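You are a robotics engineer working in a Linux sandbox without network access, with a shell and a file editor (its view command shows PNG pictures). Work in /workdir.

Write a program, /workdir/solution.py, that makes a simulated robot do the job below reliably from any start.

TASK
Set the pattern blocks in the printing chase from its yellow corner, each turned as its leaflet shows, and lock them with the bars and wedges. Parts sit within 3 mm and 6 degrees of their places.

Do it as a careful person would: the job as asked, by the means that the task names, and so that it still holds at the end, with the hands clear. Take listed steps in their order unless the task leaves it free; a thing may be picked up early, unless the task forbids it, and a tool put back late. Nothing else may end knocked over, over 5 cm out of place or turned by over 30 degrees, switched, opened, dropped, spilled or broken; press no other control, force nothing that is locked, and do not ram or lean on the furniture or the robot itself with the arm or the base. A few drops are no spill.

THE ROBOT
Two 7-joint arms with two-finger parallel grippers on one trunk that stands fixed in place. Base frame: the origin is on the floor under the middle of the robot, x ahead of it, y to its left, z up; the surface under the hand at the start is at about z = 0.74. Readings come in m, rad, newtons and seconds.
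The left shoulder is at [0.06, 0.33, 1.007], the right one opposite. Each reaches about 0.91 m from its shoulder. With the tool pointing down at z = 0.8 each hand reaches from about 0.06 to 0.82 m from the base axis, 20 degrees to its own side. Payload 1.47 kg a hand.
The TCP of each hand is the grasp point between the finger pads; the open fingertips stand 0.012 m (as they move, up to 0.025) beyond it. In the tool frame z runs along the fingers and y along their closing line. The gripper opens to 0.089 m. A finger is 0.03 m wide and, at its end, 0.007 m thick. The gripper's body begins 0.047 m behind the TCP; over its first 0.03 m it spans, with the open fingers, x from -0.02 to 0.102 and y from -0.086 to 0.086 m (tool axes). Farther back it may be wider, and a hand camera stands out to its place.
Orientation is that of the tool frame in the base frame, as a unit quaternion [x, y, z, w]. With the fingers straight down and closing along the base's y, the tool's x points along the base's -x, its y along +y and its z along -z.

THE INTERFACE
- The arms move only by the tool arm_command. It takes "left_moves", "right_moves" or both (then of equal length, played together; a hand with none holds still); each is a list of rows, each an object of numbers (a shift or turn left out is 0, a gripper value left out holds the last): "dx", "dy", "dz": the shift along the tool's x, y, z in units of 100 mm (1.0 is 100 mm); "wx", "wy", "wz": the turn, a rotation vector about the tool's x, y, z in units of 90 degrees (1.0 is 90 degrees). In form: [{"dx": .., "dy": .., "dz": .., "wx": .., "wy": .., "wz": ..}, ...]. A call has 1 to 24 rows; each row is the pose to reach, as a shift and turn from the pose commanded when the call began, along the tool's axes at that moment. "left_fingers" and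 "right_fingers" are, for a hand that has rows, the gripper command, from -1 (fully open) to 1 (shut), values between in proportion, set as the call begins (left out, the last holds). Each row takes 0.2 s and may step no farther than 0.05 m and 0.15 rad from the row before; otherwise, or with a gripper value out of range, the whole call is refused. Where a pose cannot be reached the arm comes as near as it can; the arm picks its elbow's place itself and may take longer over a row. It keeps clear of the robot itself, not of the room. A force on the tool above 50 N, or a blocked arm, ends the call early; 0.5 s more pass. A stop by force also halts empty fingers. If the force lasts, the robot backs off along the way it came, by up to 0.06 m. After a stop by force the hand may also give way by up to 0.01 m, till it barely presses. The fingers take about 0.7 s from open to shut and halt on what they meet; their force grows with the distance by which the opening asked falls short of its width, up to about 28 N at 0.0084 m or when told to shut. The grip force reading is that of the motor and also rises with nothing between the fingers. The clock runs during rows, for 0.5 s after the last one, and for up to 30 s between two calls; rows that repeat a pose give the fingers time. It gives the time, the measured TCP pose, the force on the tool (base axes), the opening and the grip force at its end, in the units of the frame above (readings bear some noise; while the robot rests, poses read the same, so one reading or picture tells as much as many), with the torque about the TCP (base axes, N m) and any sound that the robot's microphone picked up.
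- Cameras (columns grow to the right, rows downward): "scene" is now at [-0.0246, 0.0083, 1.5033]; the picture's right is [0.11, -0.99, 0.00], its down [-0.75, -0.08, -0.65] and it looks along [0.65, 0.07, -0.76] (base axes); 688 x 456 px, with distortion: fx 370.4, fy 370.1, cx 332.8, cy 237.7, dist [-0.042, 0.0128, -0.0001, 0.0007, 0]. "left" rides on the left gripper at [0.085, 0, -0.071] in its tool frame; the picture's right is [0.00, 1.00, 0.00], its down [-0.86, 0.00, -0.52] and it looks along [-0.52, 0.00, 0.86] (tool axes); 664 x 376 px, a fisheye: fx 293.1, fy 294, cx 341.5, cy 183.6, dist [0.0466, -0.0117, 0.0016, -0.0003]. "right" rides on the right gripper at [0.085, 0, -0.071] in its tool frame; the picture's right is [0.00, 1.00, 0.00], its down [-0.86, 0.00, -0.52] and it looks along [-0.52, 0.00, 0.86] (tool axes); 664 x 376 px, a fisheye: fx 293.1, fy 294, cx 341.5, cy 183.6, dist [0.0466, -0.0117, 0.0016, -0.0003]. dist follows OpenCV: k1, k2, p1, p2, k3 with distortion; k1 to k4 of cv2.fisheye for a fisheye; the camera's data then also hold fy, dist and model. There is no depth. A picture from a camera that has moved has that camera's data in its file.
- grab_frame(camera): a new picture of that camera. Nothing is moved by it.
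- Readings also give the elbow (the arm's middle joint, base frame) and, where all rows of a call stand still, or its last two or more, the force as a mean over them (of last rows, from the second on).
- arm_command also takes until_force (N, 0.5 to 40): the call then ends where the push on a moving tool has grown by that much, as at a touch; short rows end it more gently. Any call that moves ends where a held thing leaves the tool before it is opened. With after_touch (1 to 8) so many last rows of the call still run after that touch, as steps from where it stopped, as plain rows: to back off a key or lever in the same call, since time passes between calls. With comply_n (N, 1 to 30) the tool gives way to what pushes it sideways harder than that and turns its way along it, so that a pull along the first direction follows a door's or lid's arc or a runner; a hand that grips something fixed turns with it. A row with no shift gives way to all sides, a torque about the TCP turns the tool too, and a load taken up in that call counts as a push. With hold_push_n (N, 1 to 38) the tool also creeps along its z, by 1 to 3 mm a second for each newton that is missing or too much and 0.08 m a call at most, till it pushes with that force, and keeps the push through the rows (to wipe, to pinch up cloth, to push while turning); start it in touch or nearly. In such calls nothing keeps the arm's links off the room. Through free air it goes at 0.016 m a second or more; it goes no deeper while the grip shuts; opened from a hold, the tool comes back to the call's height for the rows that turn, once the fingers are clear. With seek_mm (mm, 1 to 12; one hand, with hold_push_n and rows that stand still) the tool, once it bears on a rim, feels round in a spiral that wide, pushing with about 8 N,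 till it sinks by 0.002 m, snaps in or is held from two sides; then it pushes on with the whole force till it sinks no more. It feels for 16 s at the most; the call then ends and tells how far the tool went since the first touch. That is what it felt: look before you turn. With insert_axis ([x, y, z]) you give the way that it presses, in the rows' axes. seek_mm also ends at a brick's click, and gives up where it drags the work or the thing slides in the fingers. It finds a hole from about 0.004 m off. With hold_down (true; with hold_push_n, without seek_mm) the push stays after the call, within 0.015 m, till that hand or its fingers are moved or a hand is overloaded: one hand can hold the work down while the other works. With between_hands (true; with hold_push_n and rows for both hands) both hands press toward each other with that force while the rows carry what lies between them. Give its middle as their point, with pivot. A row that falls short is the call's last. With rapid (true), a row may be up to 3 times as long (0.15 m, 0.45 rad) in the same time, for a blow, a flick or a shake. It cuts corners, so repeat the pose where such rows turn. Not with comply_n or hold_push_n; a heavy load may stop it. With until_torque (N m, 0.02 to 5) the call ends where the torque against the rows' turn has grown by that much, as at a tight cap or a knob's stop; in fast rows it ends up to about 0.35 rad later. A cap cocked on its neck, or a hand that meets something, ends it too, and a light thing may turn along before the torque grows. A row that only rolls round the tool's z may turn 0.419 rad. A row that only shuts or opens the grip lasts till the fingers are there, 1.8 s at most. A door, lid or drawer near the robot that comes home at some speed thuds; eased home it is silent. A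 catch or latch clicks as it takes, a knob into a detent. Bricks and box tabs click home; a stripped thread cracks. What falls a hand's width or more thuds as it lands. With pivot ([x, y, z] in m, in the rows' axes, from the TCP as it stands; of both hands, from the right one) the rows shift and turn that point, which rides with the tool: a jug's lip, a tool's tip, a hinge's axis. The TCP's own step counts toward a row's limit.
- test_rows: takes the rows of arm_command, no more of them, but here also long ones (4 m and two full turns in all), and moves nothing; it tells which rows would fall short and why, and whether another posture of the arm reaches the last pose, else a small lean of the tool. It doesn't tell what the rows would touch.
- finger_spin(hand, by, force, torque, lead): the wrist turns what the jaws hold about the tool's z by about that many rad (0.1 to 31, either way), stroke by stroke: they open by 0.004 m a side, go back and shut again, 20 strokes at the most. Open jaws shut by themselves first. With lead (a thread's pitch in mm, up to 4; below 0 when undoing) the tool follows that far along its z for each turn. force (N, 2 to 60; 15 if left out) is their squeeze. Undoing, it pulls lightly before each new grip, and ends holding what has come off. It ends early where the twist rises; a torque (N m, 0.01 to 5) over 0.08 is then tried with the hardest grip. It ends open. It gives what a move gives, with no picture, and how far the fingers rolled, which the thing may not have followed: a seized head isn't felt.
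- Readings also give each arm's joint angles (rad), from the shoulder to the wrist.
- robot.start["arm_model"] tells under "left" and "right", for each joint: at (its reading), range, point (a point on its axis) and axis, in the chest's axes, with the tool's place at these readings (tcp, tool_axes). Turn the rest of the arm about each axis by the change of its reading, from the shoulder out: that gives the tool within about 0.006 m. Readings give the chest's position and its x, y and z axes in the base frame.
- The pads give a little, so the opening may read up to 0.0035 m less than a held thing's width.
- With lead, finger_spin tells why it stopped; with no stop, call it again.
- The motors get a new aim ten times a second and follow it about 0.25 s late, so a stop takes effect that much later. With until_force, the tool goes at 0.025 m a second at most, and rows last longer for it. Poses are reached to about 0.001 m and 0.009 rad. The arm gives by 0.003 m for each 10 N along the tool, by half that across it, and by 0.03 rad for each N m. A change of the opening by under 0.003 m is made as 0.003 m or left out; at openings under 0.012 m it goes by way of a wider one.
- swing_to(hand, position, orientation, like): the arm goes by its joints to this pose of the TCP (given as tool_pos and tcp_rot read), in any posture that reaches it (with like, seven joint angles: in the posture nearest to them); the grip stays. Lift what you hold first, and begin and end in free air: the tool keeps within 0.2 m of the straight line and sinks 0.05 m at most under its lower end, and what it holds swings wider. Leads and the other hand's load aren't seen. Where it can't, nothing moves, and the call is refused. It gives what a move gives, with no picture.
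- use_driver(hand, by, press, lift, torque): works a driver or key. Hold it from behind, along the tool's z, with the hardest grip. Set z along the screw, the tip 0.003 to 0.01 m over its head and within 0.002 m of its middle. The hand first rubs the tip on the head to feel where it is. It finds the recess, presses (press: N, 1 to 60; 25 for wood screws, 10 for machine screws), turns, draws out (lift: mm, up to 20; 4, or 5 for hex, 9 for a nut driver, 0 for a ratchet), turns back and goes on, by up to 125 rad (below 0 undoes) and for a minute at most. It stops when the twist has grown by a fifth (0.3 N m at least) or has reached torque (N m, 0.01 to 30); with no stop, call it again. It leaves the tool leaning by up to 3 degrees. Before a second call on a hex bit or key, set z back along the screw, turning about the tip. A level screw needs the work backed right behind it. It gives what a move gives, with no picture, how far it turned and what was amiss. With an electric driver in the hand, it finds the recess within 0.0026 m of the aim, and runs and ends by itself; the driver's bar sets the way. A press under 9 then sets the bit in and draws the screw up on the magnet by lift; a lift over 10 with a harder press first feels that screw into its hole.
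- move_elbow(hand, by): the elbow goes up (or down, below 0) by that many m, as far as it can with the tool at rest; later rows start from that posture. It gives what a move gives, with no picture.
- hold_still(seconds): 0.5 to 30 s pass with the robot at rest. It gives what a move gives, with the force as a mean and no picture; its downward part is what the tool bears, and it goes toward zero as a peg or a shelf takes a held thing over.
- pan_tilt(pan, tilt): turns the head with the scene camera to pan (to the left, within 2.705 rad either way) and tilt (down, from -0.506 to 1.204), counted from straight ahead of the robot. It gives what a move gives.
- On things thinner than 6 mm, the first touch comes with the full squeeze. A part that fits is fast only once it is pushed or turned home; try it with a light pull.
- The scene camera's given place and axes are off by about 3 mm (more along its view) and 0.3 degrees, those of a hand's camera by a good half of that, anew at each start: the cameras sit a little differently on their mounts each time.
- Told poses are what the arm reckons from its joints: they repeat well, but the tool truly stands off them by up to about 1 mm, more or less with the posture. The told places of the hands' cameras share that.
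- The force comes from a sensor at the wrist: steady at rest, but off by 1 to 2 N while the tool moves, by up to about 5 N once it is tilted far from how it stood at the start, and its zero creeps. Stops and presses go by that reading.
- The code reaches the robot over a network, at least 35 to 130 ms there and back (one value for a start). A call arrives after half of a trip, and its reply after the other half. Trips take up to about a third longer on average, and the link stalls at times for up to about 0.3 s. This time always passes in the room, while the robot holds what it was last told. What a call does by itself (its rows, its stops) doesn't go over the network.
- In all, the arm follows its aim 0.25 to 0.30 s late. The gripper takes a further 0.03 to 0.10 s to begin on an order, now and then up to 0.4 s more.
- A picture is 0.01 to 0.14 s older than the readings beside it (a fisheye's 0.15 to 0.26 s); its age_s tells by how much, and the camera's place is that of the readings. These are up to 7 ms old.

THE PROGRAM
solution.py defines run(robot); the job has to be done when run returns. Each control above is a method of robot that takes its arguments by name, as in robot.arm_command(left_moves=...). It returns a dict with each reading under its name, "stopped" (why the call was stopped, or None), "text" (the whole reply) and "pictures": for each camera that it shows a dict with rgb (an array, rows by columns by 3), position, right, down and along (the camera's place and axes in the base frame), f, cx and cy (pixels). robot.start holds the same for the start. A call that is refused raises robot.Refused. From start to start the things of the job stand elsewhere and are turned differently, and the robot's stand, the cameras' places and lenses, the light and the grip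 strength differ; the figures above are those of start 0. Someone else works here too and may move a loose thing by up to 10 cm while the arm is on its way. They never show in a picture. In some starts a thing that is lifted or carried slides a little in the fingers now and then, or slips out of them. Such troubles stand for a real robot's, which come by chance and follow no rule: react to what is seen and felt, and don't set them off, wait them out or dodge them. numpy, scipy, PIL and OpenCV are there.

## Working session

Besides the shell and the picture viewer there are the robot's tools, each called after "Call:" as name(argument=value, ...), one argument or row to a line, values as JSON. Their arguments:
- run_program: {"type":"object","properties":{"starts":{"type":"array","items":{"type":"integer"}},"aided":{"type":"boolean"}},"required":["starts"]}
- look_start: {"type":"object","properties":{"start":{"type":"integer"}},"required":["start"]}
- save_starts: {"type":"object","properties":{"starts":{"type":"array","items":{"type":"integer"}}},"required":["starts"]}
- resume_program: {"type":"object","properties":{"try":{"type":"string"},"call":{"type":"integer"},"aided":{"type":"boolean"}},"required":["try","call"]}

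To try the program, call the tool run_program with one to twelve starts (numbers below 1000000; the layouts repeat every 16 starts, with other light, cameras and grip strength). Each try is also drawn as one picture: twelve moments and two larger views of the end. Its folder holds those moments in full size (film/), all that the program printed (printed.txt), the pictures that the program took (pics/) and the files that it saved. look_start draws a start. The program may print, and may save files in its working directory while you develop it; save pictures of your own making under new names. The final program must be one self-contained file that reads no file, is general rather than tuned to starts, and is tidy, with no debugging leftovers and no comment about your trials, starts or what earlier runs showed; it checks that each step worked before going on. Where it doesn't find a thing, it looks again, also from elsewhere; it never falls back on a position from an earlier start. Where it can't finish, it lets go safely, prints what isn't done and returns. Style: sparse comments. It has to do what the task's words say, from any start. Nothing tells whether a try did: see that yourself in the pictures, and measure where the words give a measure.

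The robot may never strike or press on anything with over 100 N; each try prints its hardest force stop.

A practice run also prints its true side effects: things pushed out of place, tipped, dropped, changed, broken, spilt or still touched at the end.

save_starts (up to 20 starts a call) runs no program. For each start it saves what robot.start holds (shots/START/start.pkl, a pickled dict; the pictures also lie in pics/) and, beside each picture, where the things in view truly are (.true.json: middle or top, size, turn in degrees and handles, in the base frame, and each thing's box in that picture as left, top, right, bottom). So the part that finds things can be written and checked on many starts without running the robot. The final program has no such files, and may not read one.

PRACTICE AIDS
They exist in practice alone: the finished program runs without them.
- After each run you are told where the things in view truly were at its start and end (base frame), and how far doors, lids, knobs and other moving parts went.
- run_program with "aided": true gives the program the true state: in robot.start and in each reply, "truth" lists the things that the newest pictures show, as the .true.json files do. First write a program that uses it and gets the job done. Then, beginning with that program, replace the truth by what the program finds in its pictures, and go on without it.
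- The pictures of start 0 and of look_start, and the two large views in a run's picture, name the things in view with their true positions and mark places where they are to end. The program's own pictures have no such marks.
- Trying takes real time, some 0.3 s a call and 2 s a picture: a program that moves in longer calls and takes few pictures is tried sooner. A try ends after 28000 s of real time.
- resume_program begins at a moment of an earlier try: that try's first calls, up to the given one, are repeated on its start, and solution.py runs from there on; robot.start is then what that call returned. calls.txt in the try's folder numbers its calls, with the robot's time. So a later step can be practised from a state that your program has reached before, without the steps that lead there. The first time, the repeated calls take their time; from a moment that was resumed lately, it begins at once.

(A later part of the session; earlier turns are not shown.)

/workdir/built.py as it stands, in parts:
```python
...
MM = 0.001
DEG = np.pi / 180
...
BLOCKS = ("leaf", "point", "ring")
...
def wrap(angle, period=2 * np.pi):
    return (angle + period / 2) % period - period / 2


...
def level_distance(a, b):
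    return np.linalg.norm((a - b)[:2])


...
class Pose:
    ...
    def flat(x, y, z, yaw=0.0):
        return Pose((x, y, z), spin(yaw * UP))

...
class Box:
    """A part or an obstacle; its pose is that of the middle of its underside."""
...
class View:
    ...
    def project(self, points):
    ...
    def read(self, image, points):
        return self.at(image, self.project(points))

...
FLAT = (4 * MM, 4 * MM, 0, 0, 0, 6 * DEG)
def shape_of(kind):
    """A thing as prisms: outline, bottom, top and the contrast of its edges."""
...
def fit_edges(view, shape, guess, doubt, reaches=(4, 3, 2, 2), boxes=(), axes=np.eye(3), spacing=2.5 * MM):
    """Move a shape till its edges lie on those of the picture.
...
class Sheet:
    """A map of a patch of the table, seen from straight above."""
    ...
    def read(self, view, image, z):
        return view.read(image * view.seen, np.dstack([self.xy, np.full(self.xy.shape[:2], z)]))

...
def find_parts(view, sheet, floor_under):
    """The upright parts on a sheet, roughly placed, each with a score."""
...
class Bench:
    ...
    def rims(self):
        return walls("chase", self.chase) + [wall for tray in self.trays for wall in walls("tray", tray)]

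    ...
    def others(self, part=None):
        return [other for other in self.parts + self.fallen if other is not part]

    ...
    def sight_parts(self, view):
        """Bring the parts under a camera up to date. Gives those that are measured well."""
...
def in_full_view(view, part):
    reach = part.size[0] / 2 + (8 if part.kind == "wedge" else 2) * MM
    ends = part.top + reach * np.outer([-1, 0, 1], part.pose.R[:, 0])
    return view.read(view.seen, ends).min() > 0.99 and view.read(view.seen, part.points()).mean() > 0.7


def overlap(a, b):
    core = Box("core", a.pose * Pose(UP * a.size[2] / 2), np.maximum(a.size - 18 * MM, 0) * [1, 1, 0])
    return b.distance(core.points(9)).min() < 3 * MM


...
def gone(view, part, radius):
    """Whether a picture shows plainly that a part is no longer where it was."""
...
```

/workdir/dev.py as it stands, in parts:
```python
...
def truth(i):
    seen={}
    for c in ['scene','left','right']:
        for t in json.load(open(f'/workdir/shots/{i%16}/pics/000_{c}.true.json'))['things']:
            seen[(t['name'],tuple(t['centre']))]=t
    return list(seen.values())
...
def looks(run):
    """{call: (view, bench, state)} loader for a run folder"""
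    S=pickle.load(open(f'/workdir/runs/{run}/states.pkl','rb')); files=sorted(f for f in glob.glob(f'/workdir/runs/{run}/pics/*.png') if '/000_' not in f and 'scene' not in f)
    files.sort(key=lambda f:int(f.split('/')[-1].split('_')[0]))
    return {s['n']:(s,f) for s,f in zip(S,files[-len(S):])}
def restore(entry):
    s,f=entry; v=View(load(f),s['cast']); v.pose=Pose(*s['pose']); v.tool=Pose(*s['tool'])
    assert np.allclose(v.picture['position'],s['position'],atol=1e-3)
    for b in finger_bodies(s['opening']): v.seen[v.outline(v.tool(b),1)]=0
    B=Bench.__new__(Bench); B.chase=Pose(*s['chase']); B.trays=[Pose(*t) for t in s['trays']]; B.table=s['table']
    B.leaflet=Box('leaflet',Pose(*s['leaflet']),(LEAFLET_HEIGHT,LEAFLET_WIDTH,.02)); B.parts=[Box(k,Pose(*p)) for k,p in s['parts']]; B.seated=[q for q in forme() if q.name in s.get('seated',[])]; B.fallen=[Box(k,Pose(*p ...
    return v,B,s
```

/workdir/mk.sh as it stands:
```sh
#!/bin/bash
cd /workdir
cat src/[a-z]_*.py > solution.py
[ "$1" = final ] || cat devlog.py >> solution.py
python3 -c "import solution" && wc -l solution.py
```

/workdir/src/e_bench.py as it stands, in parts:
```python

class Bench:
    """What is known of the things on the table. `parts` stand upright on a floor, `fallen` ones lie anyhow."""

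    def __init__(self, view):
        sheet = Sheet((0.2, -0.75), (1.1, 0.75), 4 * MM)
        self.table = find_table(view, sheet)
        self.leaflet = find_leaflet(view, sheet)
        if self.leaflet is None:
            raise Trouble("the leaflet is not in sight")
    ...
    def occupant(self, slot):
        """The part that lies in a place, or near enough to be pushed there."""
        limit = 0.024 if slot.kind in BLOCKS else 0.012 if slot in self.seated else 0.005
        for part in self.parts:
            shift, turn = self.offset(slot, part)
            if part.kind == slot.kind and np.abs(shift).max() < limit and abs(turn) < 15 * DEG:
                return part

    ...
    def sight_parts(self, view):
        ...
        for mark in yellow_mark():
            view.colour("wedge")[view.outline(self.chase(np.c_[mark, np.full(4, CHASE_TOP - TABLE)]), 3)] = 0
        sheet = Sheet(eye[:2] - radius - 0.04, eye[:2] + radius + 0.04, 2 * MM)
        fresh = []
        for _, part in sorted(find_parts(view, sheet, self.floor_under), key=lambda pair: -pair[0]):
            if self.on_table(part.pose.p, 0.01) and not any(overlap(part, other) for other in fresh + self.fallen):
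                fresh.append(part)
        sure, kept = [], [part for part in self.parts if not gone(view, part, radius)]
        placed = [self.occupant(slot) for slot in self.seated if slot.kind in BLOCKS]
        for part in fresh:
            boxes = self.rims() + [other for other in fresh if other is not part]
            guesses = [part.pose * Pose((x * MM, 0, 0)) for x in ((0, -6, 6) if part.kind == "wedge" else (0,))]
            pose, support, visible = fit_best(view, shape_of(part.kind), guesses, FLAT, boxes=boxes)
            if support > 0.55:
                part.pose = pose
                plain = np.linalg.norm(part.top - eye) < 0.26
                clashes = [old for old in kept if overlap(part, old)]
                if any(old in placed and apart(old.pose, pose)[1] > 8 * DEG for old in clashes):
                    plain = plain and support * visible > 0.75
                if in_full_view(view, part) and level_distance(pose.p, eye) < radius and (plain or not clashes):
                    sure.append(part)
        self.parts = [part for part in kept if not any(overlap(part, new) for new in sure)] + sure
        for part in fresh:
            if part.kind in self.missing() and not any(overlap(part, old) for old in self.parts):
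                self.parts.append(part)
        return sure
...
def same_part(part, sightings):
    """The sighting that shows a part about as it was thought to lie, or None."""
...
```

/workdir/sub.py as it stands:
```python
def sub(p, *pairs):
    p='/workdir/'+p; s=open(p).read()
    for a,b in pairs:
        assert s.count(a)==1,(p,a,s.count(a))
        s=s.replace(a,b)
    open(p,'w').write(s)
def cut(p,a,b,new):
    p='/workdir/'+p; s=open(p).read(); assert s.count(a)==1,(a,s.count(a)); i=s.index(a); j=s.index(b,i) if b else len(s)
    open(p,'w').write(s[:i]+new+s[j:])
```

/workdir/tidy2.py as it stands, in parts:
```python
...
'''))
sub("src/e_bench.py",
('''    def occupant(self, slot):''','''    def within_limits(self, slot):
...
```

View /workdir/v/a.png

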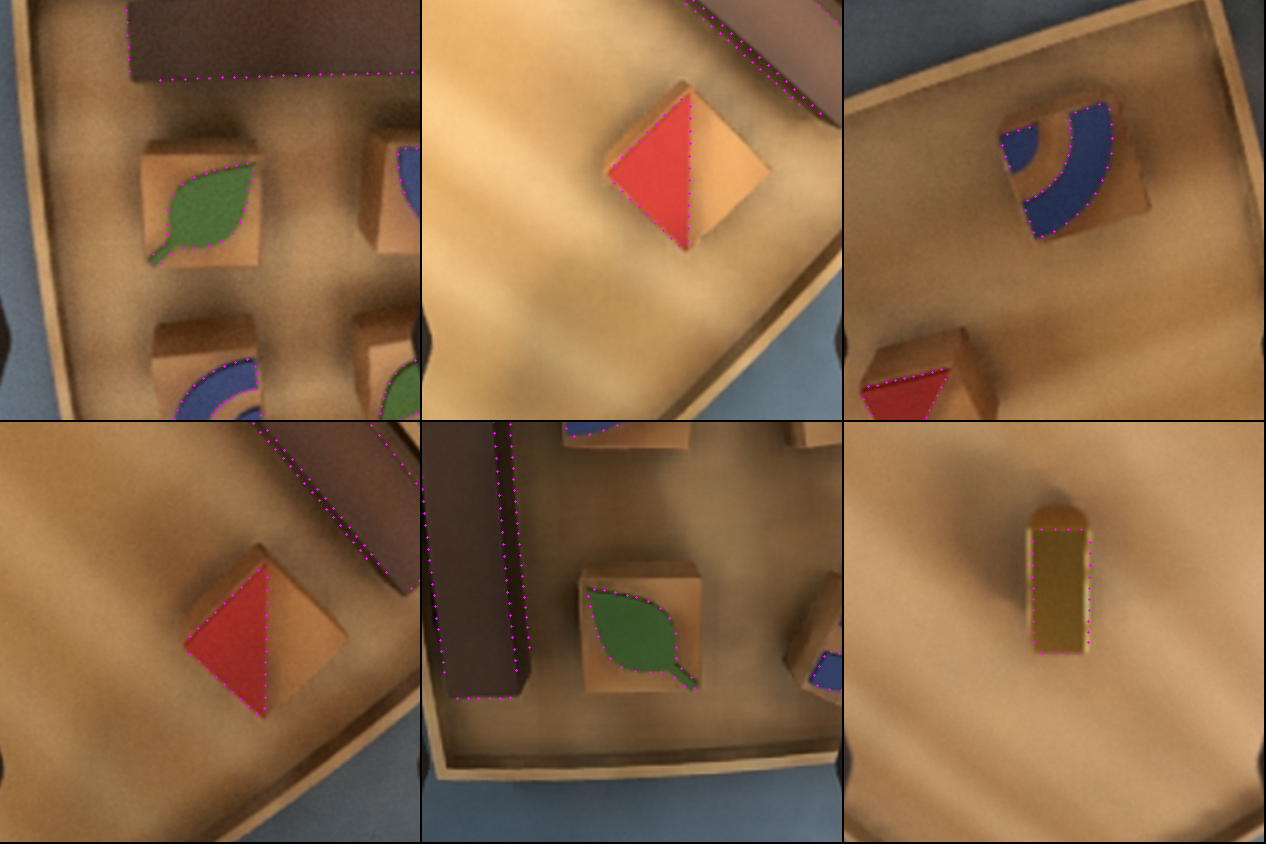

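```bash
cd /workdir && cat > t40.py <<'EOF'
from dev import *
import built, collections
# survey views: sure blocks against the truth
runs=sorted(r.split('/')[-1] for r in glob.glob('runs/01[67]_*'))
tot=collections.Counter()
for run in runs[int(sys.argv[1])::2]:
    T=[t for t in truth(int(run.split('start')[1])) if 'block' in t['name']]
    L=looks(run)
    for n in list(L):
        if n>21: break
        v,B,s=restore(L[n]); B.parts=[]
        for p in B.sight_parts(v):
            if p.kind not in BLOCKS: continue
            t=min(T,key=lambda t:np.linalg.norm(np.array(t['centre'])-p.centre)); d=np.linalg.norm((np.array(t['centre'])-p.centre)[:2])
            if d>0.03: continue
            key=[k for k in t if 'turn' in k][0]
            e=wrap(p.pose.yaw-t[key]*DEG)/DEG; bad=abs(e)>10
            tot[p.kind,bad]+=1
            if bad:
                f=fit_edges(v,shape_of(p.kind),p.pose,FLAT,boxes=B.rims()+B.others(p))
                print(run,n,p.kind,f"e {e:.0f} d {d*1000:.0f} dist {np.linalg.norm(p.top-v.pose.p):.2f} fit {f[1]:.2f} {f[2]:.2f} px",v.project(p.top).round())
print(tot)
EOF
export OMP_NUM_THREADS=1; (python3 t40.py 0 > /tmp/o0 &  sleep 2; python3 t40.py 1 > /tmp/o1; wait); cat /tmp/o0 /tmp/o1 | cut -c1-200
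python3 - <<'EOF'
from dev import *
v,B,s=restore(looks('017_start39')[489]); eye=v.pose.p
sh=Sheet(eye[:2]-.2,eye[:2]+.2,2*MM)
for sc,p in find_parts(v,sh,B.floor_under):
    if p.kind=='wedge':
        print(sc,p.pose.p*1000,p.pose.yaw/DEG)
        for x in (0,-6,6):
            r=fit_edges(v,shape_of('wedge'),p.pose*Pose((x*MM,0,0)),FLAT,boxes=B.rims()); print(x,r[0].p*1000,r[1:],in_full_view(v,Box('wedge',r[0])))
print([(p.pose.p*1000,p.pose.yaw/DEG) for p in B.parts if p.kind=='wedge'])
EOF
```

```text
0.6552064 [660.47 215.75 746.  ] 144.0
0 [660.34 215.73 746.  ] (np.float64(0.5434782608695652), np.float64(1.0)) True
-6 [665.63 211.59 746.  ] (np.float64(0.30434782608695654), np.float64(1.0)) True
6 [655.06 220.11 746.  ] (np.float64(0.3695652173913043), np.float64(1.0)) True
[(array([659.9 , 215.57, 746.  ]), np.float64(141.74923467649793)), (array([ 661.27, -116.81,  747.92]), np.float64(-2.5121407743797137))]Traceback (most recent call last):
  File "/workdir/t40.py", line 16, in <module>
    key=[k for k in t if 'turn' in k][0]
        ~~~~~~~~~~~~~~~~~~~~~~~~~~~~~^^^
IndexError: list index out of range
Traceback (most recent call last):
  File "/workdir/t40.py", line 16, in <module>
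    key=[k for k in t if 'turn' in k][0]
        ~~~~~~~~~~~~~~~~~~~~~~~~~~~~~^^^
IndexError: list index out of range
```

```bash
cd /workdir && python3 -c "
from dev import *
print(truth(0)[1])"; sed -i "s/key=\[k for k in t if 'turn' in k\]\[0\]/key=[k for k in t if 'yaw' in k or 'deg' in k][0]/" t40.py; export OMP_NUM_THREADS=1; (python3 t40.py 0 > /tmp/o0 &  sleep 2; python3 t40.py 1 > /tmp/o1; wait); cat /tmp/o0 /tmp/o1 | cut -c1-200
```

```text
{'name': 'leaf block', 'centre': [0.652, 0.2, 0.76], 'size': [0.036, 0.036, 0.028], 'yaw': -176.0, 'tilt': 0, 'foot_top_z': [0.746, 0.774], 'box': [536, 213, 562, 238]}
016_start35 9 leaf e 180 d 5 dist 0.26 fit 0.70 1.00 px [320. 170.]
016_start37 9 leaf e -180 d 4 dist 0.26 fit 0.67 1.00 px [321. 175.]
016_start37 13 leaf e 178 d 4 dist 0.27 fit 0.74 1.00 px [291. 213.]
017_start39 17 leaf e -179 d 4 dist 0.26 fit 0.70 1.00 px [323. 174.]
017_start39 21 leaf e -177 d 3 dist 0.32 fit 0.81 1.00 px [527. 214.]
017_start39 21 leaf e 180 d 6 dist 0.29 fit 0.70 1.00 px [397. 291.]
017_start43 13 leaf e -179 d 5 dist 0.28 fit 0.82 0.88 px [455. 210.]
017_start45 9 leaf e -179 d 4 dist 0.26 fit 0.65 1.00 px [320. 168.]
Counter({('point', np.False_): 280, ('ring', np.False_): 147, ('leaf', np.False_): 95, ('leaf', np.True_): 8})
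016_start30 7 leaf e -179 d 3 dist 0.39 fit 0.88 1.00 px [ 84. 158.]
016_start36 7 leaf e -179 d 7 dist 0.40 fit 0.86 1.00 px [ 85. 168.]
017_start44 9 leaf e 179 d 6 dist 0.26 fit 0.77 1.00 px [323. 175.]
017_start44 11 leaf e 179 d 6 dist 0.29 fit 0.79 1.00 px [292. 301.]
017_start46 9 leaf e 180 d 4 dist 0.26 fit 0.70 1.00 px [321. 173.]
017_start50 7 leaf e -178 d 4 dist 0.36 fit 0.86 1.00 px [111. 162.]
Counter({('point', np.False_): 282, ('ring', np.False_): 143, ('leaf', np.False_): 105, ('leaf', np.True_): 6})
```

```bash
cd /workdir && cat > t41.py <<'EOF'
from dev import *
for run,xy,yaw in [('017_start42',(653.9,241.9),-141.4),('017_start40',(594.8,242.3),-49.7),('017_start46',(596.5,-245.6),39.8),('017_start47',(769,-186.5),-107.9),('017_start47',(646.4,-306),-41.6)]:
    L=looks(run); prev=None
    for n,(s,f) in L.items():
        if any(np.hypot(*(p[0][:2]*1000-xy))<1 for k,p in s['parts']):
            v,B,s0=restore(L[prev]); old=list(B.parts); sure=B.sight_parts(v)
            p=min(B.parts,key=lambda p:np.hypot(*(p.pose.p[:2]*1000-xy)))
            f=fit_edges(v,shape_of(p.kind),p.pose,FLAT,boxes=B.rims()+B.others(p))
            print(run,prev,p.kind,'sure',p in sure,f"dist {np.linalg.norm(p.top-v.pose.p):.2f} fit {f[1]:.2f} {f[2]:.2f}",v.project(p.top).round(),'old kept',[not gone(v,o,.3) for o in old if overlap(o,p)])
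            break
        prev=n
EOF
python3 t41.py
```

```text
017_start42 319 point sure True dist 0.24 fit 0.65 0.85 [266. 338.] old kept [True]
017_start40 148 point sure True dist 0.18 fit 0.72 0.83 [469. 200.] old kept [True]
017_start46 285 point sure True dist 0.20 fit 0.68 0.87 [416. 291.] old kept [True]
017_start47 193 ring sure True dist 0.21 fit 0.74 0.82 [566. 131.] old kept [True]
017_start47 251 point sure True dist 0.24 fit 0.68 0.85 [418. 335.] old kept [True]
```

```bash
cd /workdir && python3 - <<'EOF'
from sub import sub
sub("src/e_bench.py",
('''        placed = [self.occupant(slot) for slot in self.seated if slot.kind in BLOCKS]
''',''),
('''            guesses = [part.pose * Pose((x * MM, 0, 0)) for x in ((0, -6, 6) if part.kind == "wedge" else (0,))]
''','''            guesses = [part.pose] + [part.pose * change for change in LOOKALIKES.get(part.kind, ())]
'''),
('if any(old in placed and apart','if any(old.kind in BLOCKS and apart'),
('''class Bench:''','''# Poses that a rough search may mistake for the true one.
LOOKALIKES = {"wedge": [Pose((-6 * MM, 0, 0)), Pose((6 * MM, 0, 0))], "leaf": [Pose.flat(3 * MM, 3 * MM, 0, np.pi)]}


class Bench:'''))
EOF
export OMP_NUM_THREADS=1; (python3 t40.py 0 > /tmp/o0 &  sleep 2; python3 t40.py 1 > /tmp/o1; wait); cat /tmp/o0 /tmp/o1 | cut -c1-200
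cat > t42.py <<'EOF'
from dev import *
import re, collections
# fits of the part under the hand at each last look before a pick
runs=sorted(r.split('/')[-1] for r in glob.glob('runs/01[67]_*'))
res=collections.defaultdict(list)
for run in runs[int(sys.argv[1])::2]:
    L=looks(run)
    for n in [int(m) for m in re.findall(r"\[(\d+) \d+\]   same \(",open(f'runs/{run}/log.txt').read())]:
        v,B,s=restore(L[n]); old=min(B.parts,key=lambda p:level_distance(p.top,v.tool([0,0,.02])))
        if old.kind in('point','ring'): continue
        p=same_part(old,B.sight_parts(v))
        if p is None: print('none',run,n,old.kind); continue
        f=fit_edges(v,shape_of(p.kind),p.pose,FLAT,boxes=B.rims()+B.others(p)); res[p.kind].append(f[1]*(f[2] if p.kind in BLOCKS else 1))
for k,r in res.items(): print(k,np.sort(r)[:10])
EOF
(python3 t42.py 0 > /tmp/o0 &  sleep 2; python3 t42.py 1 > /tmp/o1; wait); cat /tmp/o0 /tmp/o1 | cut -c1-200
```

```text
Counter({('point', np.False_): 280, ('ring', np.False_): 147, ('leaf', np.False_): 103})
Counter({('point', np.False_): 282, ('ring', np.False_): 143, ('leaf', np.False_): 111})
leaf [0.93 0.95 0.95 0.95 0.98 0.98 0.98 0.98 0.98 0.98]
bar [0.63 0.67 0.76 0.77 0.8  0.85 0.89 0.9  0.92 0.92]
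wedge [0.85 0.87 0.87 0.89 0.89 0.89 0.89 0.91 0.93 0.93]
leaf [0.93 0.95 0.95 0.98 0.98 0.98 0.98 1.   1.   1.  ]
bar [0.7  0.71 0.72 0.72 0.77 0.77 0.78 0.79 0.83 0.85]
wedge [0.85 0.87 0.91 0.93 0.93 0.96 0.96 0.96 0.98 0.98]
```

```bash
cd /workdir && cat exp_drop2.py; grep -h -B1 -A0 "held thing left" runs/01[4567]_*/log.txt | grep STOPPED | sed 's/.*stopped in //' | sort | uniq -c; for r in runs/01[4567]_*; do grep -A14 "RECOVER" $r/log.txt | grep -q xx; grep -B6 "held thing left" $r/log.txt | grep -o "PLAN [a-z]* [a-z]*" ; done | sort | uniq -c
```

```text
_DROPS = dict(done=set(), rng=None)
_lay = Job.lay
def lay(job, hand, place, slot, extra):
    b, P = job.bench, job.planner
    if _DROPS["rng"] is None:
        _DROPS["rng"] = np.random.default_rng(int(abs(b.chase.p[0]) * 1e6))
        _DROPS["at"] = set(_DROPS["rng"].choice(16, NDROP, replace=False)) | {int(_DROPS["rng"].integers(16, 18)), int(_DROPS["rng"].integers(18, 20))}
    rng, k = _DROPS["rng"], job.slots.index(slot) if slot else -1
    if k in _DROPS["at"] and k not in _DROPS["done"]:
        _DROPS["done"].add(k)
        job.rise(hand)
        first = P.route(hand.held, place, slot, hand.grip)[0].pose
        goal = hand.between(hand.aim, P.over(hand.held, first, hand.grip), [rng.uniform(0.05, 1.0)])[0]
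        job.travel(hand, goal)
        _log("DROP", hand.held, _f((hand.aim * hand.grip.inverse()).p))
        hand.set_fingers(hand.width + 0.015); hand.set_fingers(0)
        raise Trouble("dropped on purpose")
    return _lay(job, hand, place, slot, extra)
Job.lay = lay
NDROP = 4
      2 row 1 (left hand): the held thing left the tool; the commanded pose is now the measured one
      2 row 16 (right hand): the held thing left the tool; the commanded pose is now the measured one
      1 row 18 (left hand): the held thing left the tool; the commanded pose is now the measured one
      2 row 3 (left hand): the held thing left the tool; the commanded pose is now the measured one
      2 row 3 (right hand): the held thing left the tool; the commanded pose is now the measured one
      1 row 4 (left hand): the held thing left the tool; the commanded pose is now the measured one
      1 row 4 (right hand): the held thing left the tool; the commanded pose is now the measured one
      1 row 5 (right hand): the held thing left the tool; the commanded pose is now the measured one
      1 row 6 (left hand): the held thing left the tool; the commanded pose is now the measured one
      1 row 6 (right hand): the held thing left the tool; the commanded pose is now the measured one
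      2 row 7 (left hand): the held thing left the tool; the commanded pose is now the measured one
      1 row 7 (right hand): the held thing left the tool; the commanded pose is now the measured one
      1 row 8 (right hand): the held thing left the tool; the commanded pose is now the measured one
      2 PLAN first wedge
      1 PLAN leaf block
      6 PLAN point block
      1 PLAN ring block
```

```bash
cd /workdir && ./mk.sh && cat exp_drop2.py >> solution.py && cat >> solution.py <<'EOF'
_p = print
def print(*a):
    if not str(a[0]).startswith("Not done"): _p(*[str(x)[-160:] for x in a])
EOF
cp -r src src_bak4
```

```text
2121 solution.py
```

Call:
run_program(
  starts=[51,52,53,54,55,56,57,58,59,60],
  aided=true,
)

```text
start 51: the program ran to its end; ended at 1251 s after 710 calls; force stops 0; side effects: none; picture: runs/018_start51/film.png
truly, at the start (base frame, m): printing chase middle [0.705, 0.021, 0.75], turned -92.0 degrees; leaf block middle [0.702, 0.2, 0.76], turned -176.0 degrees; point block middle [0.702, -0.246, 0.76], turned -89.0 degrees; point block middle [0.629, -0.246, 0.76], turned 3.0 degrees; leaf block middle [0.656, 0.436, 0.754], turned -174.0 degrees; point block middle [0.702, -0.18, 0.76], turned 176.0 degrees; ring block middle [0.754, 0.332, 0.76], turned -169.0 degrees; ring block middle [0.629, 0.266, 0.76], turned 95.0 degrees; point block middle [0.629, -0.312, 0.76], turned -176.0 degrees; point block middle [0.775, 0.2, 0.76], turned -92.0 degrees; ring block middle [0.775, -0.18, 0.76], turned -90.0 degrees; ring block middle [0.702, -0.312, 0.76], turned 178.0 degrees; point block middle [0.775, 0.266, 0.76], turned 91.0 degrees; leaf block middle [0.629, 0.332, 0.76], turned -2.0 degrees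; point block middle [0.629, 0.2, 0.76], turned 86.0 degrees; point block middle [0.775, -0.246, 0.76], turned 87.0 degrees
truly, at the end (base frame, m): printing chase middle [0.705, 0.021, 0.75], turned -92.0 degrees; leaf block middle [0.673, 0.096, 0.762], turned 88.0 degrees; point block middle [0.709, 0.095, 0.762], turned -2.0 degrees; point block middle [0.779, 0.02, 0.762], turned -2.0 degrees; leaf block middle [0.67, -0.012, 0.762], turned 178.0 degrees; point block middle [0.706, -0.013, 0.762], turned -92.0 degrees; ring block middle [0.708, 0.059, 0.762], turned 88.0 degrees; ring block middle [0.744, 0.057, 0.762], turned -2.0 degrees; point block middle [0.742, -0.015, 0.762], turned 178.0 degrees; point block middle [0.78, 0.056, 0.762], turned -92.0 degrees; ring block middle [0.743, 0.021, 0.762], turned -92.0 degrees; ring block middle [0.707, 0.023, 0.762], turned 178.0 degrees; point block middle [0.671, 0.024, 0.762], turned 88.0 degrees; leaf block middle [0.781, 0.092, 0.762], turned -2.0 degrees; point block middle [0.745, 0.093, 0.762], turned 88.0 degrees; point block middle [0.672, 0.06, 0.762], turned 178.0 degrees
Trouble in put a part slipped out of the fingers
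[668 1170] !! Trouble in step the fingers have no room for a grip
[707 1243] FAULTS []
[709 1251] END real 1919

start 52: the program ran to its end; ended at 1525 s after 804 calls; force stops 0; side effects: none; picture: runs/018_start52/film.png
truly, at the start (base frame, m): printing chase middle [0.603, -0.038, 0.75], turned 167.0 degrees; leaf block middle [0.652, 0.15, 0.76], turned -176.0 degrees; point block middle [0.645, -0.316, 0.76], turned -92.0 degrees; point block middle [0.572, -0.312, 0.76], turned 0.0 degrees; leaf block middle [0.652, 0.216, 0.76], turned -175.0 degrees; point block middle [0.648, -0.25, 0.76], turned 173.0 degrees; ring block middle [0.652, 0.282, 0.76], turned 176.0 degrees; ring block middle [0.579, 0.216, 0.76], turned 95.0 degrees; point block middle [0.569, -0.378, 0.76], turned -179.0 degrees; point block middle [0.725, 0.15, 0.76], turned -92.0 degrees; ring block middle [0.721, -0.254, 0.76], turned -93.0 degrees; ring block middle [0.641, -0.382, 0.76], turned 175.0 degrees; point block middle [0.725, 0.216, 0.76], turned 91.0 degrees; leaf block middle [0.579, 0.282, 0.76], turned -2.0 degrees; point block middle [0.579, 0.15, 0.76], turned 86.0 degrees; point block middle [0.717, -0.32, 0.76], turned 84.0 degrees
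truly, at the end (base frame, m): printing chase middle [0.603, -0.038, 0.75], turned 167.0 degrees; leaf block middle [0.578, 0.003, 0.762], turned 77.0 degrees; point block middle [0.589, -0.11, 0.762], turned -103.0 degrees; point block middle [0.667, -0.091, 0.762], turned -13.0 degrees; leaf block middle [0.553, -0.102, 0.762], turned 167.0 degrees; point block middle [0.57, -0.032, 0.762], turned 167.0 degrees; ring block middle [0.64, -0.048, 0.762], turned -13.0 degrees; ring block middle [0.605, -0.04, 0.762], turned 77.0 degrees; point block middle [0.624, -0.119, 0.762], turned 167.0 degrees; point block middle [0.675, -0.056, 0.762], turned -103.0 degrees; ring block middle [0.632, -0.083, 0.762], turned -103.0 degrees; ring block middle [0.597, -0.075, 0.762], turned 167.0 degrees; point block middle [0.648, -0.013, 0.762], turned 77.0 degrees; leaf block middle [0.683, -0.021, 0.762], turned -13.0 degrees; point block middle [0.562, -0.067, 0.762], turned 77.0 degrees; point block middle [0.613, -0.005, 0.762], turned -13.0 degrees
236] !! Trouble in put a part slipped out of the fingers
[734 1376] !! Trouble in grasp the fingers missed a wedge
[802 1518] FAULTS []
[803 1524] END real 2276

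start 53: the program ran to its end; ended at 1267 s after 694 calls; force stops 0; side effects: none; picture: runs/018_start53/film.png
truly, at the start (base frame, m): printing chase middle [0.622, 0.056, 0.75], turned -89.0 degrees; leaf block middle [0.65, 0.49, 0.754], turned -149.0 degrees; point block middle [0.718, -0.268, 0.76], turned -177.0 degrees; point block middle [0.626, -0.187, 0.76], turned 136.0 degrees; leaf block middle [0.643, 0.271, 0.76], turned 45.0 degrees; point block middle [0.652, -0.13, 0.76], turned 176.0 degrees; ring block middle [0.646, 0.386, 0.76], turned 177.0 degrees; ring block middle [0.575, 0.318, 0.76], turned 96.0 degrees; point block middle [0.566, -0.228, 0.76], turned 7.0 degrees; point block middle [0.721, 0.255, 0.76], turned -91.0 degrees; ring block middle [0.725, -0.13, 0.76], turned -90.0 degrees; ring block middle [0.652, -0.262, 0.76], turned 178.0 degrees; point block middle [0.72, 0.321, 0.76], turned 93.0 degrees; leaf block middle [0.573, 0.384, 0.76], turned -1.0 degrees; point block middle [0.576, 0.252, 0.76], turned 87.0 degrees; point block middle [0.725, -0.196, 0.76], turned 87.0 degrees
truly, at the end (base frame, m): printing chase middle [0.622, 0.056, 0.75], turned -89.0 degrees; leaf block middle [0.589, 0.022, 0.762], turned -179.0 degrees; point block middle [0.625, 0.023, 0.762], turned -89.0 degrees; point block middle [0.623, 0.131, 0.762], turned 1.0 degrees; leaf block middle [0.587, 0.13, 0.762], turned 91.0 degrees; point block middle [0.659, 0.131, 0.762], turned 91.0 degrees; ring block middle [0.624, 0.095, 0.762], turned 91.0 degrees; ring block middle [0.66, 0.095, 0.762], turned 1.0 degrees; point block middle [0.696, 0.06, 0.762], turned 1.0 degrees; point block middle [0.588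, 0.094, 0.762], turned -179.0 degrees; ring block middle [0.66, 0.059, 0.762], turned -89.0 degrees; ring block middle [0.624, 0.059, 0.762], turned -179.0 degrees; point block middle [0.588, 0.058, 0.762], turned 91.0 degrees; leaf block middle [0.695, 0.132, 0.762], turned 1.0 degrees; point block middle [0.696, 0.096, 0.762], turned -89.0 degrees; point block middle [0.661, 0.023, 0.762], turned -179.0 degrees
!! Trouble in put a part slipped out of the fingers
[623 1136] !! Trouble in put a part slipped out of the fingers
[691 1259] FAULTS []
[693 1267] END real 1916

start 54: the program ran to its end; ended at 1313 s after 717 calls; force stops 0; side effects: none; picture: runs/018_start54/film.png
truly, at the start (base frame, m): printing chase middle [0.677, 0.012, 0.75], turned -77.0 degrees; leaf block middle [0.702, 0.2, 0.76], turned -176.0 degrees; point block middle [0.706, -0.233, 0.76], turned -78.0 degrees; point block middle [0.629, -0.246, 0.76], turned 3.0 degrees; leaf block middle [0.702, 0.266, 0.76], turned -175.0 degrees; point block middle [0.702, -0.18, 0.76], turned 176.0 degrees; ring block middle [0.693, 0.364, 0.76], turned 141.0 degrees; ring block middle [0.629, 0.266, 0.76], turned 95.0 degrees; point block middle [0.629, -0.312, 0.76], turned -176.0 degrees; point block middle [0.794, 0.202, 0.76], turned 180.0 degrees; ring block middle [0.775, -0.18, 0.76], turned -90.0 degrees; ring block middle [0.702, -0.312, 0.76], turned 178.0 degrees; point block middle [0.775, 0.266, 0.76], turned 91.0 degrees; leaf block middle [0.62, 0.371, 0.76], turned -82.0 degrees; point block middle [0.629, 0.2, 0.76], turned 86.0 degrees; point block middle [0.775, -0.246, 0.76], turned 87.0 degrees
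truly, at the end (base frame, m): printing chase middle [0.677, 0.012, 0.75], turned -77.0 degrees; leaf block middle [0.652, -0.029, 0.762], turned -167.0 degrees; point block middle [0.663, 0.085, 0.762], turned 13.0 degrees; point block middle [0.749, 0.03, 0.762], turned 13.0 degrees; leaf block middle [0.628, 0.077, 0.762], turned 103.0 degrees; point block middle [0.687, -0.021, 0.762], turned -77.0 degrees; ring block middle [0.671, 0.049, 0.762], turned 103.0 degrees; ring block middle [0.706, 0.057, 0.762], turned 13.0 degrees; point block middle [0.722, -0.013, 0.762], turned -167.0 degrees; point block middle [0.636, 0.041, 0.762], turned -167.0 degrees; ring block middle [0.714, 0.022, 0.762], turned -77.0 degrees; ring block middle [0.679, 0.014, 0.762], turned -167.0 degrees; point block middle [0.644, 0.006, 0.762], turned 103.0 degrees; leaf block middle [0.733, 0.1, 0.762], turned 13.0 degrees; point block middle [0.741, 0.065, 0.762], turned -77.0 degrees; point block middle [0.698, 0.092, 0.762], turned 103.0 degrees
!! Trouble in put a part slipped out of the fingers
[677 1236] !! Trouble in put a part slipped out of the fingers
[715 1307] FAULTS []
[716 1313] END real 1997

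start 55: the program ran to its end; ended at 1417 s after 763 calls; force stops 0; side effects: none; picture: runs/018_start55/film.png
truly, at the start (base frame, m): printing chase middle [0.646, -0.031, 0.75], turned -93.0 degrees; leaf block middle [0.646, 0.154, 0.76], turned -175.0 degrees; point block middle [0.649, -0.307, 0.76], turned -90.0 degrees; point block middle [0.577, -0.306, 0.76], turned 2.0 degrees; leaf block middle [0.742, 0.388, 0.754], turned -81.0 degrees; point block middle [0.651, -0.242, 0.76], turned 175.0 degrees; ring block middle [0.643, 0.286, 0.76], turned 177.0 degrees; ring block middle [0.588, 0.205, 0.76], turned 83.0 degrees; point block middle [0.575, -0.372, 0.76], turned -177.0 degrees; point block middle [0.719, 0.156, 0.76], turned -91.0 degrees; ring block middle [0.723, -0.243, 0.76], turned -91.0 degrees; ring block middle [0.648, -0.373, 0.76], turned 177.0 degrees; point block middle [0.718, 0.256, 0.76], turned -82.0 degrees; leaf block middle [0.57, 0.283, 0.76], turned 0.0 degrees; point block middle [0.574, 0.152, 0.76], turned 87.0 degrees; point block middle [0.722, -0.309, 0.76], turned 86.0 degrees
truly, at the end (base frame, m): printing chase middle [0.646, -0.031, 0.75], turned -93.0 degrees; leaf block middle [0.615, 0.045, 0.762], turned 87.0 degrees; point block middle [0.612, -0.027, 0.762], turned 87.0 degrees; point block middle [0.72, -0.032, 0.762], turned -3.0 degrees; leaf block middle [0.61, -0.063, 0.762], turned 177.0 degrees; point block middle [0.646, -0.064, 0.762], turned -93.0 degrees; ring block middle [0.65, 0.008, 0.762], turned 87.0 degrees; ring block middle [0.685, 0.006, 0.762], turned -3.0 degrees; point block middle [0.614, 0.009, 0.762], turned 177.0 degrees; point block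 middle [0.721, 0.004, 0.762], turned -93.0 degrees; ring block middle [0.684, -0.03, 0.762], turned -93.0 degrees; ring block middle [0.648, -0.028, 0.762], turned 177.0 degrees; point block middle [0.651, 0.043, 0.762], turned -3.0 degrees; leaf block middle [0.723, 0.04, 0.762], turned -3.0 degrees; point block middle [0.682, -0.066, 0.762], turned 177.0 degrees; point block middle [0.687, 0.042, 0.762], turned 87.0 degrees
!! Trouble in put a part slipped out of the fingers
[692 1285] !! Trouble in put a part slipped out of the fingers
[760 1409] FAULTS []
[762 1417] END real 2050

start 56: the program ran to its end; ended at 1353 s after 748 calls; force stops 0; side effects: none; picture: runs/018_start56/film.png
truly, at the start (base frame, m): printing chase middle [0.643, 0.061, 0.75], turned 175.0 degrees; leaf block middle [0.652, 0.25, 0.76], turned -176.0 degrees; point block middle [0.631, -0.191, 0.76], turned 93.0 degrees; point block middle [0.579, -0.196, 0.76], turned 3.0 degrees; leaf block middle [0.646, 0.306, 0.76], turned -2.0 degrees; point block middle [0.652, -0.13, 0.76], turned 176.0 degrees; ring block middle [0.652, 0.382, 0.76], turned 176.0 degrees; ring block middle [0.579, 0.316, 0.76], turned 95.0 degrees; point block middle [0.579, -0.262, 0.76], turned -176.0 degrees; point block middle [0.725, 0.25, 0.76], turned -92.0 degrees; ring block middle [0.725, -0.13, 0.76], turned -90.0 degrees; ring block middle [0.652, -0.262, 0.76], turned 178.0 degrees; point block middle [0.725, 0.316, 0.76], turned 91.0 degrees; leaf block middle [0.579, 0.382, 0.76], turned -2.0 degrees; point block middle [0.579, 0.25, 0.76], turned 86.0 degrees; point block middle [0.718, -0.185, 0.76], turned 75.0 degrees
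truly, at the end (base frame, m): printing chase middle [0.643, 0.061, 0.75], turned 175.0 degrees; leaf block middle [0.603, -0.009, 0.762], turned 175.0 degrees; point block middle [0.684, 0.091, 0.762], turned 85.0 degrees; point block middle [0.713, 0.016, 0.762], turned -5.0 degrees; leaf block middle [0.72, 0.088, 0.762], turned -5.0 degrees; point block middle [0.674, -0.016, 0.762], turned 175.0 degrees; ring block middle [0.642, 0.023, 0.762], turned 175.0 degrees; ring block middle [0.681, 0.056, 0.762], turned -5.0 degrees; point block middle [0.717, 0.052, 0.762], turned -95.0 degrees; point block middle [0.638, -0.013, 0.762], turned -95.0 degrees; ring block middle [0.645, 0.059, 0.762], turned 85.0 degrees; ring block middle [0.678, 0.02, 0.762], turned -95.0 degrees; point block middle [0.609, 0.062, 0.762], turned 175.0 degrees; leaf block middle [0.613, 0.098, 0.762], turned 85.0 degrees; point block middle [0.606, 0.027, 0.762], turned 85.0 degrees; point block middle [0.649, 0.095, 0.762], turned -5.0 degrees
!! Trouble in put a part slipped out of the fingers
[705 1276] !! Trouble in put a part slipped out of the fingers
[745 1345] FAULTS []
[747 1353] END real 2001

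start 57: the program ran to its end; ended at 1286 s after 709 calls; force stops 0; side effects: none; picture: runs/018_start57/film.png
truly, at the start (base frame, m): printing chase middle [0.623, 0.084, 0.75], turned -88.0 degrees; leaf block middle [0.627, 0.482, 0.754], turned -93.0 degrees; point block middle [0.649, -0.199, 0.76], turned -88.0 degrees; point block middle [0.576, -0.201, 0.76], turned 4.0 degrees; leaf block middle [0.64, 0.314, 0.76], turned 80.0 degrees; point block middle [0.647, -0.133, 0.76], turned 177.0 degrees; ring block middle [0.67, 0.369, 0.76], turned 103.0 degrees; ring block middle [0.579, 0.316, 0.76], turned 95.0 degrees; point block middle [0.586, -0.272, 0.76], turned -92.0 degrees; point block middle [0.725, 0.25, 0.76], turned -92.0 degrees; ring block middle [0.72, -0.132, 0.76], turned -89.0 degrees; ring block middle [0.65, -0.265, 0.76], turned 179.0 degrees; point block middle [0.725, 0.316, 0.76], turned 91.0 degrees; leaf block middle [0.579, 0.382, 0.76], turned -2.0 degrees; point block middle [0.579, 0.25, 0.76], turned 86.0 degrees; point block middle [0.721, -0.198, 0.76], turned 88.0 degrees
truly, at the end (base frame, m): printing chase middle [0.623, 0.084, 0.75], turned -88.0 degrees; leaf block middle [0.699, 0.053, 0.762], turned -88.0 degrees; point block middle [0.627, 0.05, 0.762], turned -88.0 degrees; point block middle [0.697, 0.089, 0.762], turned 2.0 degrees; leaf block middle [0.587, 0.157, 0.762], turned 92.0 degrees; point block middle [0.588, 0.121, 0.762], turned -178.0 degrees; ring block middle [0.624, 0.122, 0.762], turned 92.0 degrees; ring block middle [0.66, 0.124, 0.762], turned 2.0 degrees; point block middle [0.59, 0.085, 0.762], turned 92.0 degrees; point block middle [0.696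, 0.125, 0.762], turned -88.0 degrees; ring block middle [0.626, 0.086, 0.762], turned -178.0 degrees; ring block middle [0.661, 0.088, 0.762], turned -88.0 degrees; point block middle [0.623, 0.158, 0.762], turned 2.0 degrees; leaf block middle [0.695, 0.161, 0.762], turned 2.0 degrees; point block middle [0.659, 0.16, 0.762], turned 92.0 degrees; point block middle [0.663, 0.052, 0.762], turned -178.0 degrees
!! Trouble in put a part slipped out of the fingers
[666 1207] !! Trouble in put a part slipped out of the fingers
[706 1279] FAULTS []
[708 1286] END real 1960

start 58: the program ran to its end; ended at 1709 s after 921 calls; force stops 0; side effects: none; picture: runs/018_start58/film.png
truly, at the start (base frame, m): printing chase middle [0.639, 0.06, 0.75], turned -97.0 degrees; leaf block middle [0.582, 0.487, 0.754], turned -89.0 degrees; point block middle [0.646, -0.19, 0.76], turned -88.0 degrees; point block middle [0.574, -0.192, 0.76], turned 5.0 degrees; leaf block middle [0.652, 0.316, 0.76], turned -175.0 degrees; point block middle [0.644, -0.124, 0.76], turned 177.0 degrees; ring block middle [0.652, 0.382, 0.76], turned 176.0 degrees; ring block middle [0.579, 0.316, 0.76], turned 95.0 degrees; point block middle [0.575, -0.258, 0.76], turned -174.0 degrees; point block middle [0.725, 0.25, 0.76], turned -92.0 degrees; ring block middle [0.714, -0.151, 0.76], turned 97.0 degrees; ring block middle [0.648, -0.256, 0.76], turned 179.0 degrees; point block middle [0.725, 0.316, 0.76], turned 91.0 degrees; leaf block middle [0.567, 0.377, 0.76], turned -137.0 degrees; point block middle [0.579, 0.25, 0.76], turned 86.0 degrees; point block middle [0.709, -0.243, 0.76], turned -3.0 degrees
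truly, at the end (base frame, m): printing chase middle [0.639, 0.06, 0.75], turned -97.0 degrees; leaf block middle [0.721, 0.125, 0.762], turned -7.0 degrees; point block middle [0.637, 0.026, 0.762], turned -97.0 degrees; point block middle [0.717, 0.089, 0.762], turned -97.0 degrees; leaf block middle [0.614, 0.138, 0.762], turned 83.0 degrees; point block middle [0.673, 0.022, 0.762], turned 173.0 degrees; ring block middle [0.677, 0.058, 0.762], turned -97.0 degrees; ring block middle [0.681, 0.093, 0.762], turned -7.0 degrees; point block middle [0.61, 0.102, 0.762], turned 173.0 degrees; point block middle [0.65, 0.133, 0.762], turned -7.0 degrees; ring block middle [0.645, 0.097, 0.762], turned 83.0 degrees; ring block middle [0.641, 0.062, 0.762], turned 173.0 degrees; point block middle [0.605, 0.066, 0.762], turned 83.0 degrees; leaf block middle [0.708, 0.018, 0.762], turned -97.0 degrees; point block middle [0.685, 0.129, 0.762], turned 83.0 degrees; point block middle [0.713, 0.053, 0.762], turned -7.0 degrees
Stopped: a part slipped out of the fingers
he fingers
[560 990] !! Trouble in put a part slipped out of the fingers
[611 1072] !! Trouble in put a part slipped out of the fingers
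[920 1709] END real 2549

start 59: the program ran to its end; ended at 1744 s after 915 calls; force stops 0; side effects: none; picture: runs/018_start59/film.png
truly, at the start (base frame, m): printing chase middle [0.625, 0.059, 0.75], turned -87.0 degrees; leaf block middle [0.652, 0.25, 0.76], turned -176.0 degrees; point block middle [0.65, -0.225, 0.76], turned -87.0 degrees; point block middle [0.578, -0.227, 0.76], turned 5.0 degrees; leaf block middle [0.653, 0.328, 0.76], turned -4.0 degrees; point block middle [0.648, -0.159, 0.76], turned 177.0 degrees; ring block middle [0.652, 0.382, 0.76], turned 176.0 degrees; ring block middle [0.579, 0.355, 0.76], turned -149.0 degrees; point block middle [0.579, -0.293, 0.76], turned -174.0 degrees; point block middle [0.725, 0.25, 0.76], turned -92.0 degrees; ring block middle [0.721, -0.157, 0.76], turned -88.0 degrees; ring block middle [0.673, -0.277, 0.76], turned -94.0 degrees; point block middle [0.725, 0.316, 0.76], turned 91.0 degrees; leaf block middle [0.592, 0.485, 0.754], turned -15.0 degrees; point block middle [0.579, 0.25, 0.76], turned 86.0 degrees; point block middle [0.723, -0.223, 0.76], turned 89.0 degrees
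truly, at the end (base frame, m): printing chase middle [0.625, 0.059, 0.75], turned -87.0 degrees; leaf block middle [0.701, 0.029, 0.762], turned -87.0 degrees; point block middle [0.591, 0.06, 0.762], turned 93.0 degrees; point block middle [0.624, 0.134, 0.762], turned 3.0 degrees; leaf block middle [0.593, 0.024, 0.762], turned -177.0 degrees; point block middle [0.665, 0.027, 0.762], turned -177.0 degrees; ring block middle [0.662, 0.099, 0.762], turned 3.0 degrees; ring block middle [0.626, 0.098, 0.762], turned 93.0 degrees; point block middle [0.629, 0.026, 0.762], turned -87.0 degrees; point block middle [0.698, 0.101, 0.762], turned -87.0 degrees; ring block middle [0.663, 0.063, 0.762], turned -87.0 degrees; ring block middle [0.627, 0.062, 0.762], turned -177.0 degrees; point block middle [0.66, 0.135, 0.762], turned 93.0 degrees; leaf block middle [0.696, 0.137, 0.762], turned 3.0 degrees; point block middle [0.699, 0.065, 0.762], turned 3.0 degrees; point block middle [0.59, 0.096, 0.762], turned -177.0 degrees
] !! Trouble in take a wedge does not lie as it did
[848 1608] !! Trouble in put a part slipped out of the fingers
[913 1737] FAULTS []
[914 1744] END real 2621

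start 60: the program ran to its end; ended at 2118 s after 1063 calls; force stops 0; side effects: none; picture: runs/018_start60/film.png
truly, at the start (base frame, m): printing chase middle [0.645, 0.125, 0.75], turned 3.0 degrees; leaf block middle [0.696, 0.314, 0.76], turned -172.0 degrees; point block middle [0.694, -0.153, 0.76], turned -92.0 degrees; point block middle [0.622, -0.15, 0.76], turned 1.0 degrees; leaf block middle [0.691, 0.379, 0.76], turned -171.0 degrees; point block middle [0.697, -0.087, 0.76], turned 173.0 degrees; ring block middle [0.687, 0.445, 0.76], turned 180.0 degrees; ring block middle [0.607, 0.368, 0.76], turned 156.0 degrees; point block middle [0.619, -0.216, 0.76], turned -178.0 degrees; point block middle [0.768, 0.319, 0.76], turned -88.0 degrees; ring block middle [0.77, -0.09, 0.76], turned -92.0 degrees; ring block middle [0.715, -0.219, 0.76], turned -13.0 degrees; point block middle [0.764, 0.384, 0.76], turned 95.0 degrees; leaf block middle [0.614, 0.44, 0.76], turned 2.0 degrees; point block middle [0.624, 0.309, 0.76], turned 90.0 degrees; point block middle [0.767, -0.156, 0.76], turned 84.0 degrees
truly, at the end (base frame, m): printing chase middle [0.645, 0.125, 0.75], turned 3.0 degrees; leaf block middle [0.674, 0.201, 0.762], turned 3.0 degrees; point block middle [0.676, 0.165, 0.762], turned -87.0 degrees; point block middle [0.57, 0.124, 0.762], turned 93.0 degrees; leaf block middle [0.68, 0.093, 0.762], turned -87.0 degrees; point block middle [0.608, 0.09, 0.762], turned -87.0 degrees; ring block middle [0.64, 0.163, 0.762], turned 3.0 degrees; ring block middle [0.604, 0.161, 0.762], turned 93.0 degrees; point block middle [0.678, 0.129, 0.762], turned 3.0 degrees; point block middle [0.568,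 0.16, 0.762], turned -177.0 degrees; ring block middle [0.642, 0.127, 0.762], turned -87.0 degrees; ring block middle [0.606, 0.125, 0.762], turned -177.0 degrees; point block middle [0.638, 0.199, 0.762], turned 93.0 degrees; leaf block middle [0.567, 0.195, 0.762], turned 93.0 degrees; point block middle [0.602, 0.197, 0.762], turned 3.0 degrees; point block middle [0.644, 0.091, 0.762], turned -177.0 degrees
Stopped: the right hand was stopped on its way
947 1837] !! Trouble in move the left hand was stopped on its way
[1059 2111] !! Trouble in move the right hand was stopped on its way
[1062 2118] END real 3291
```

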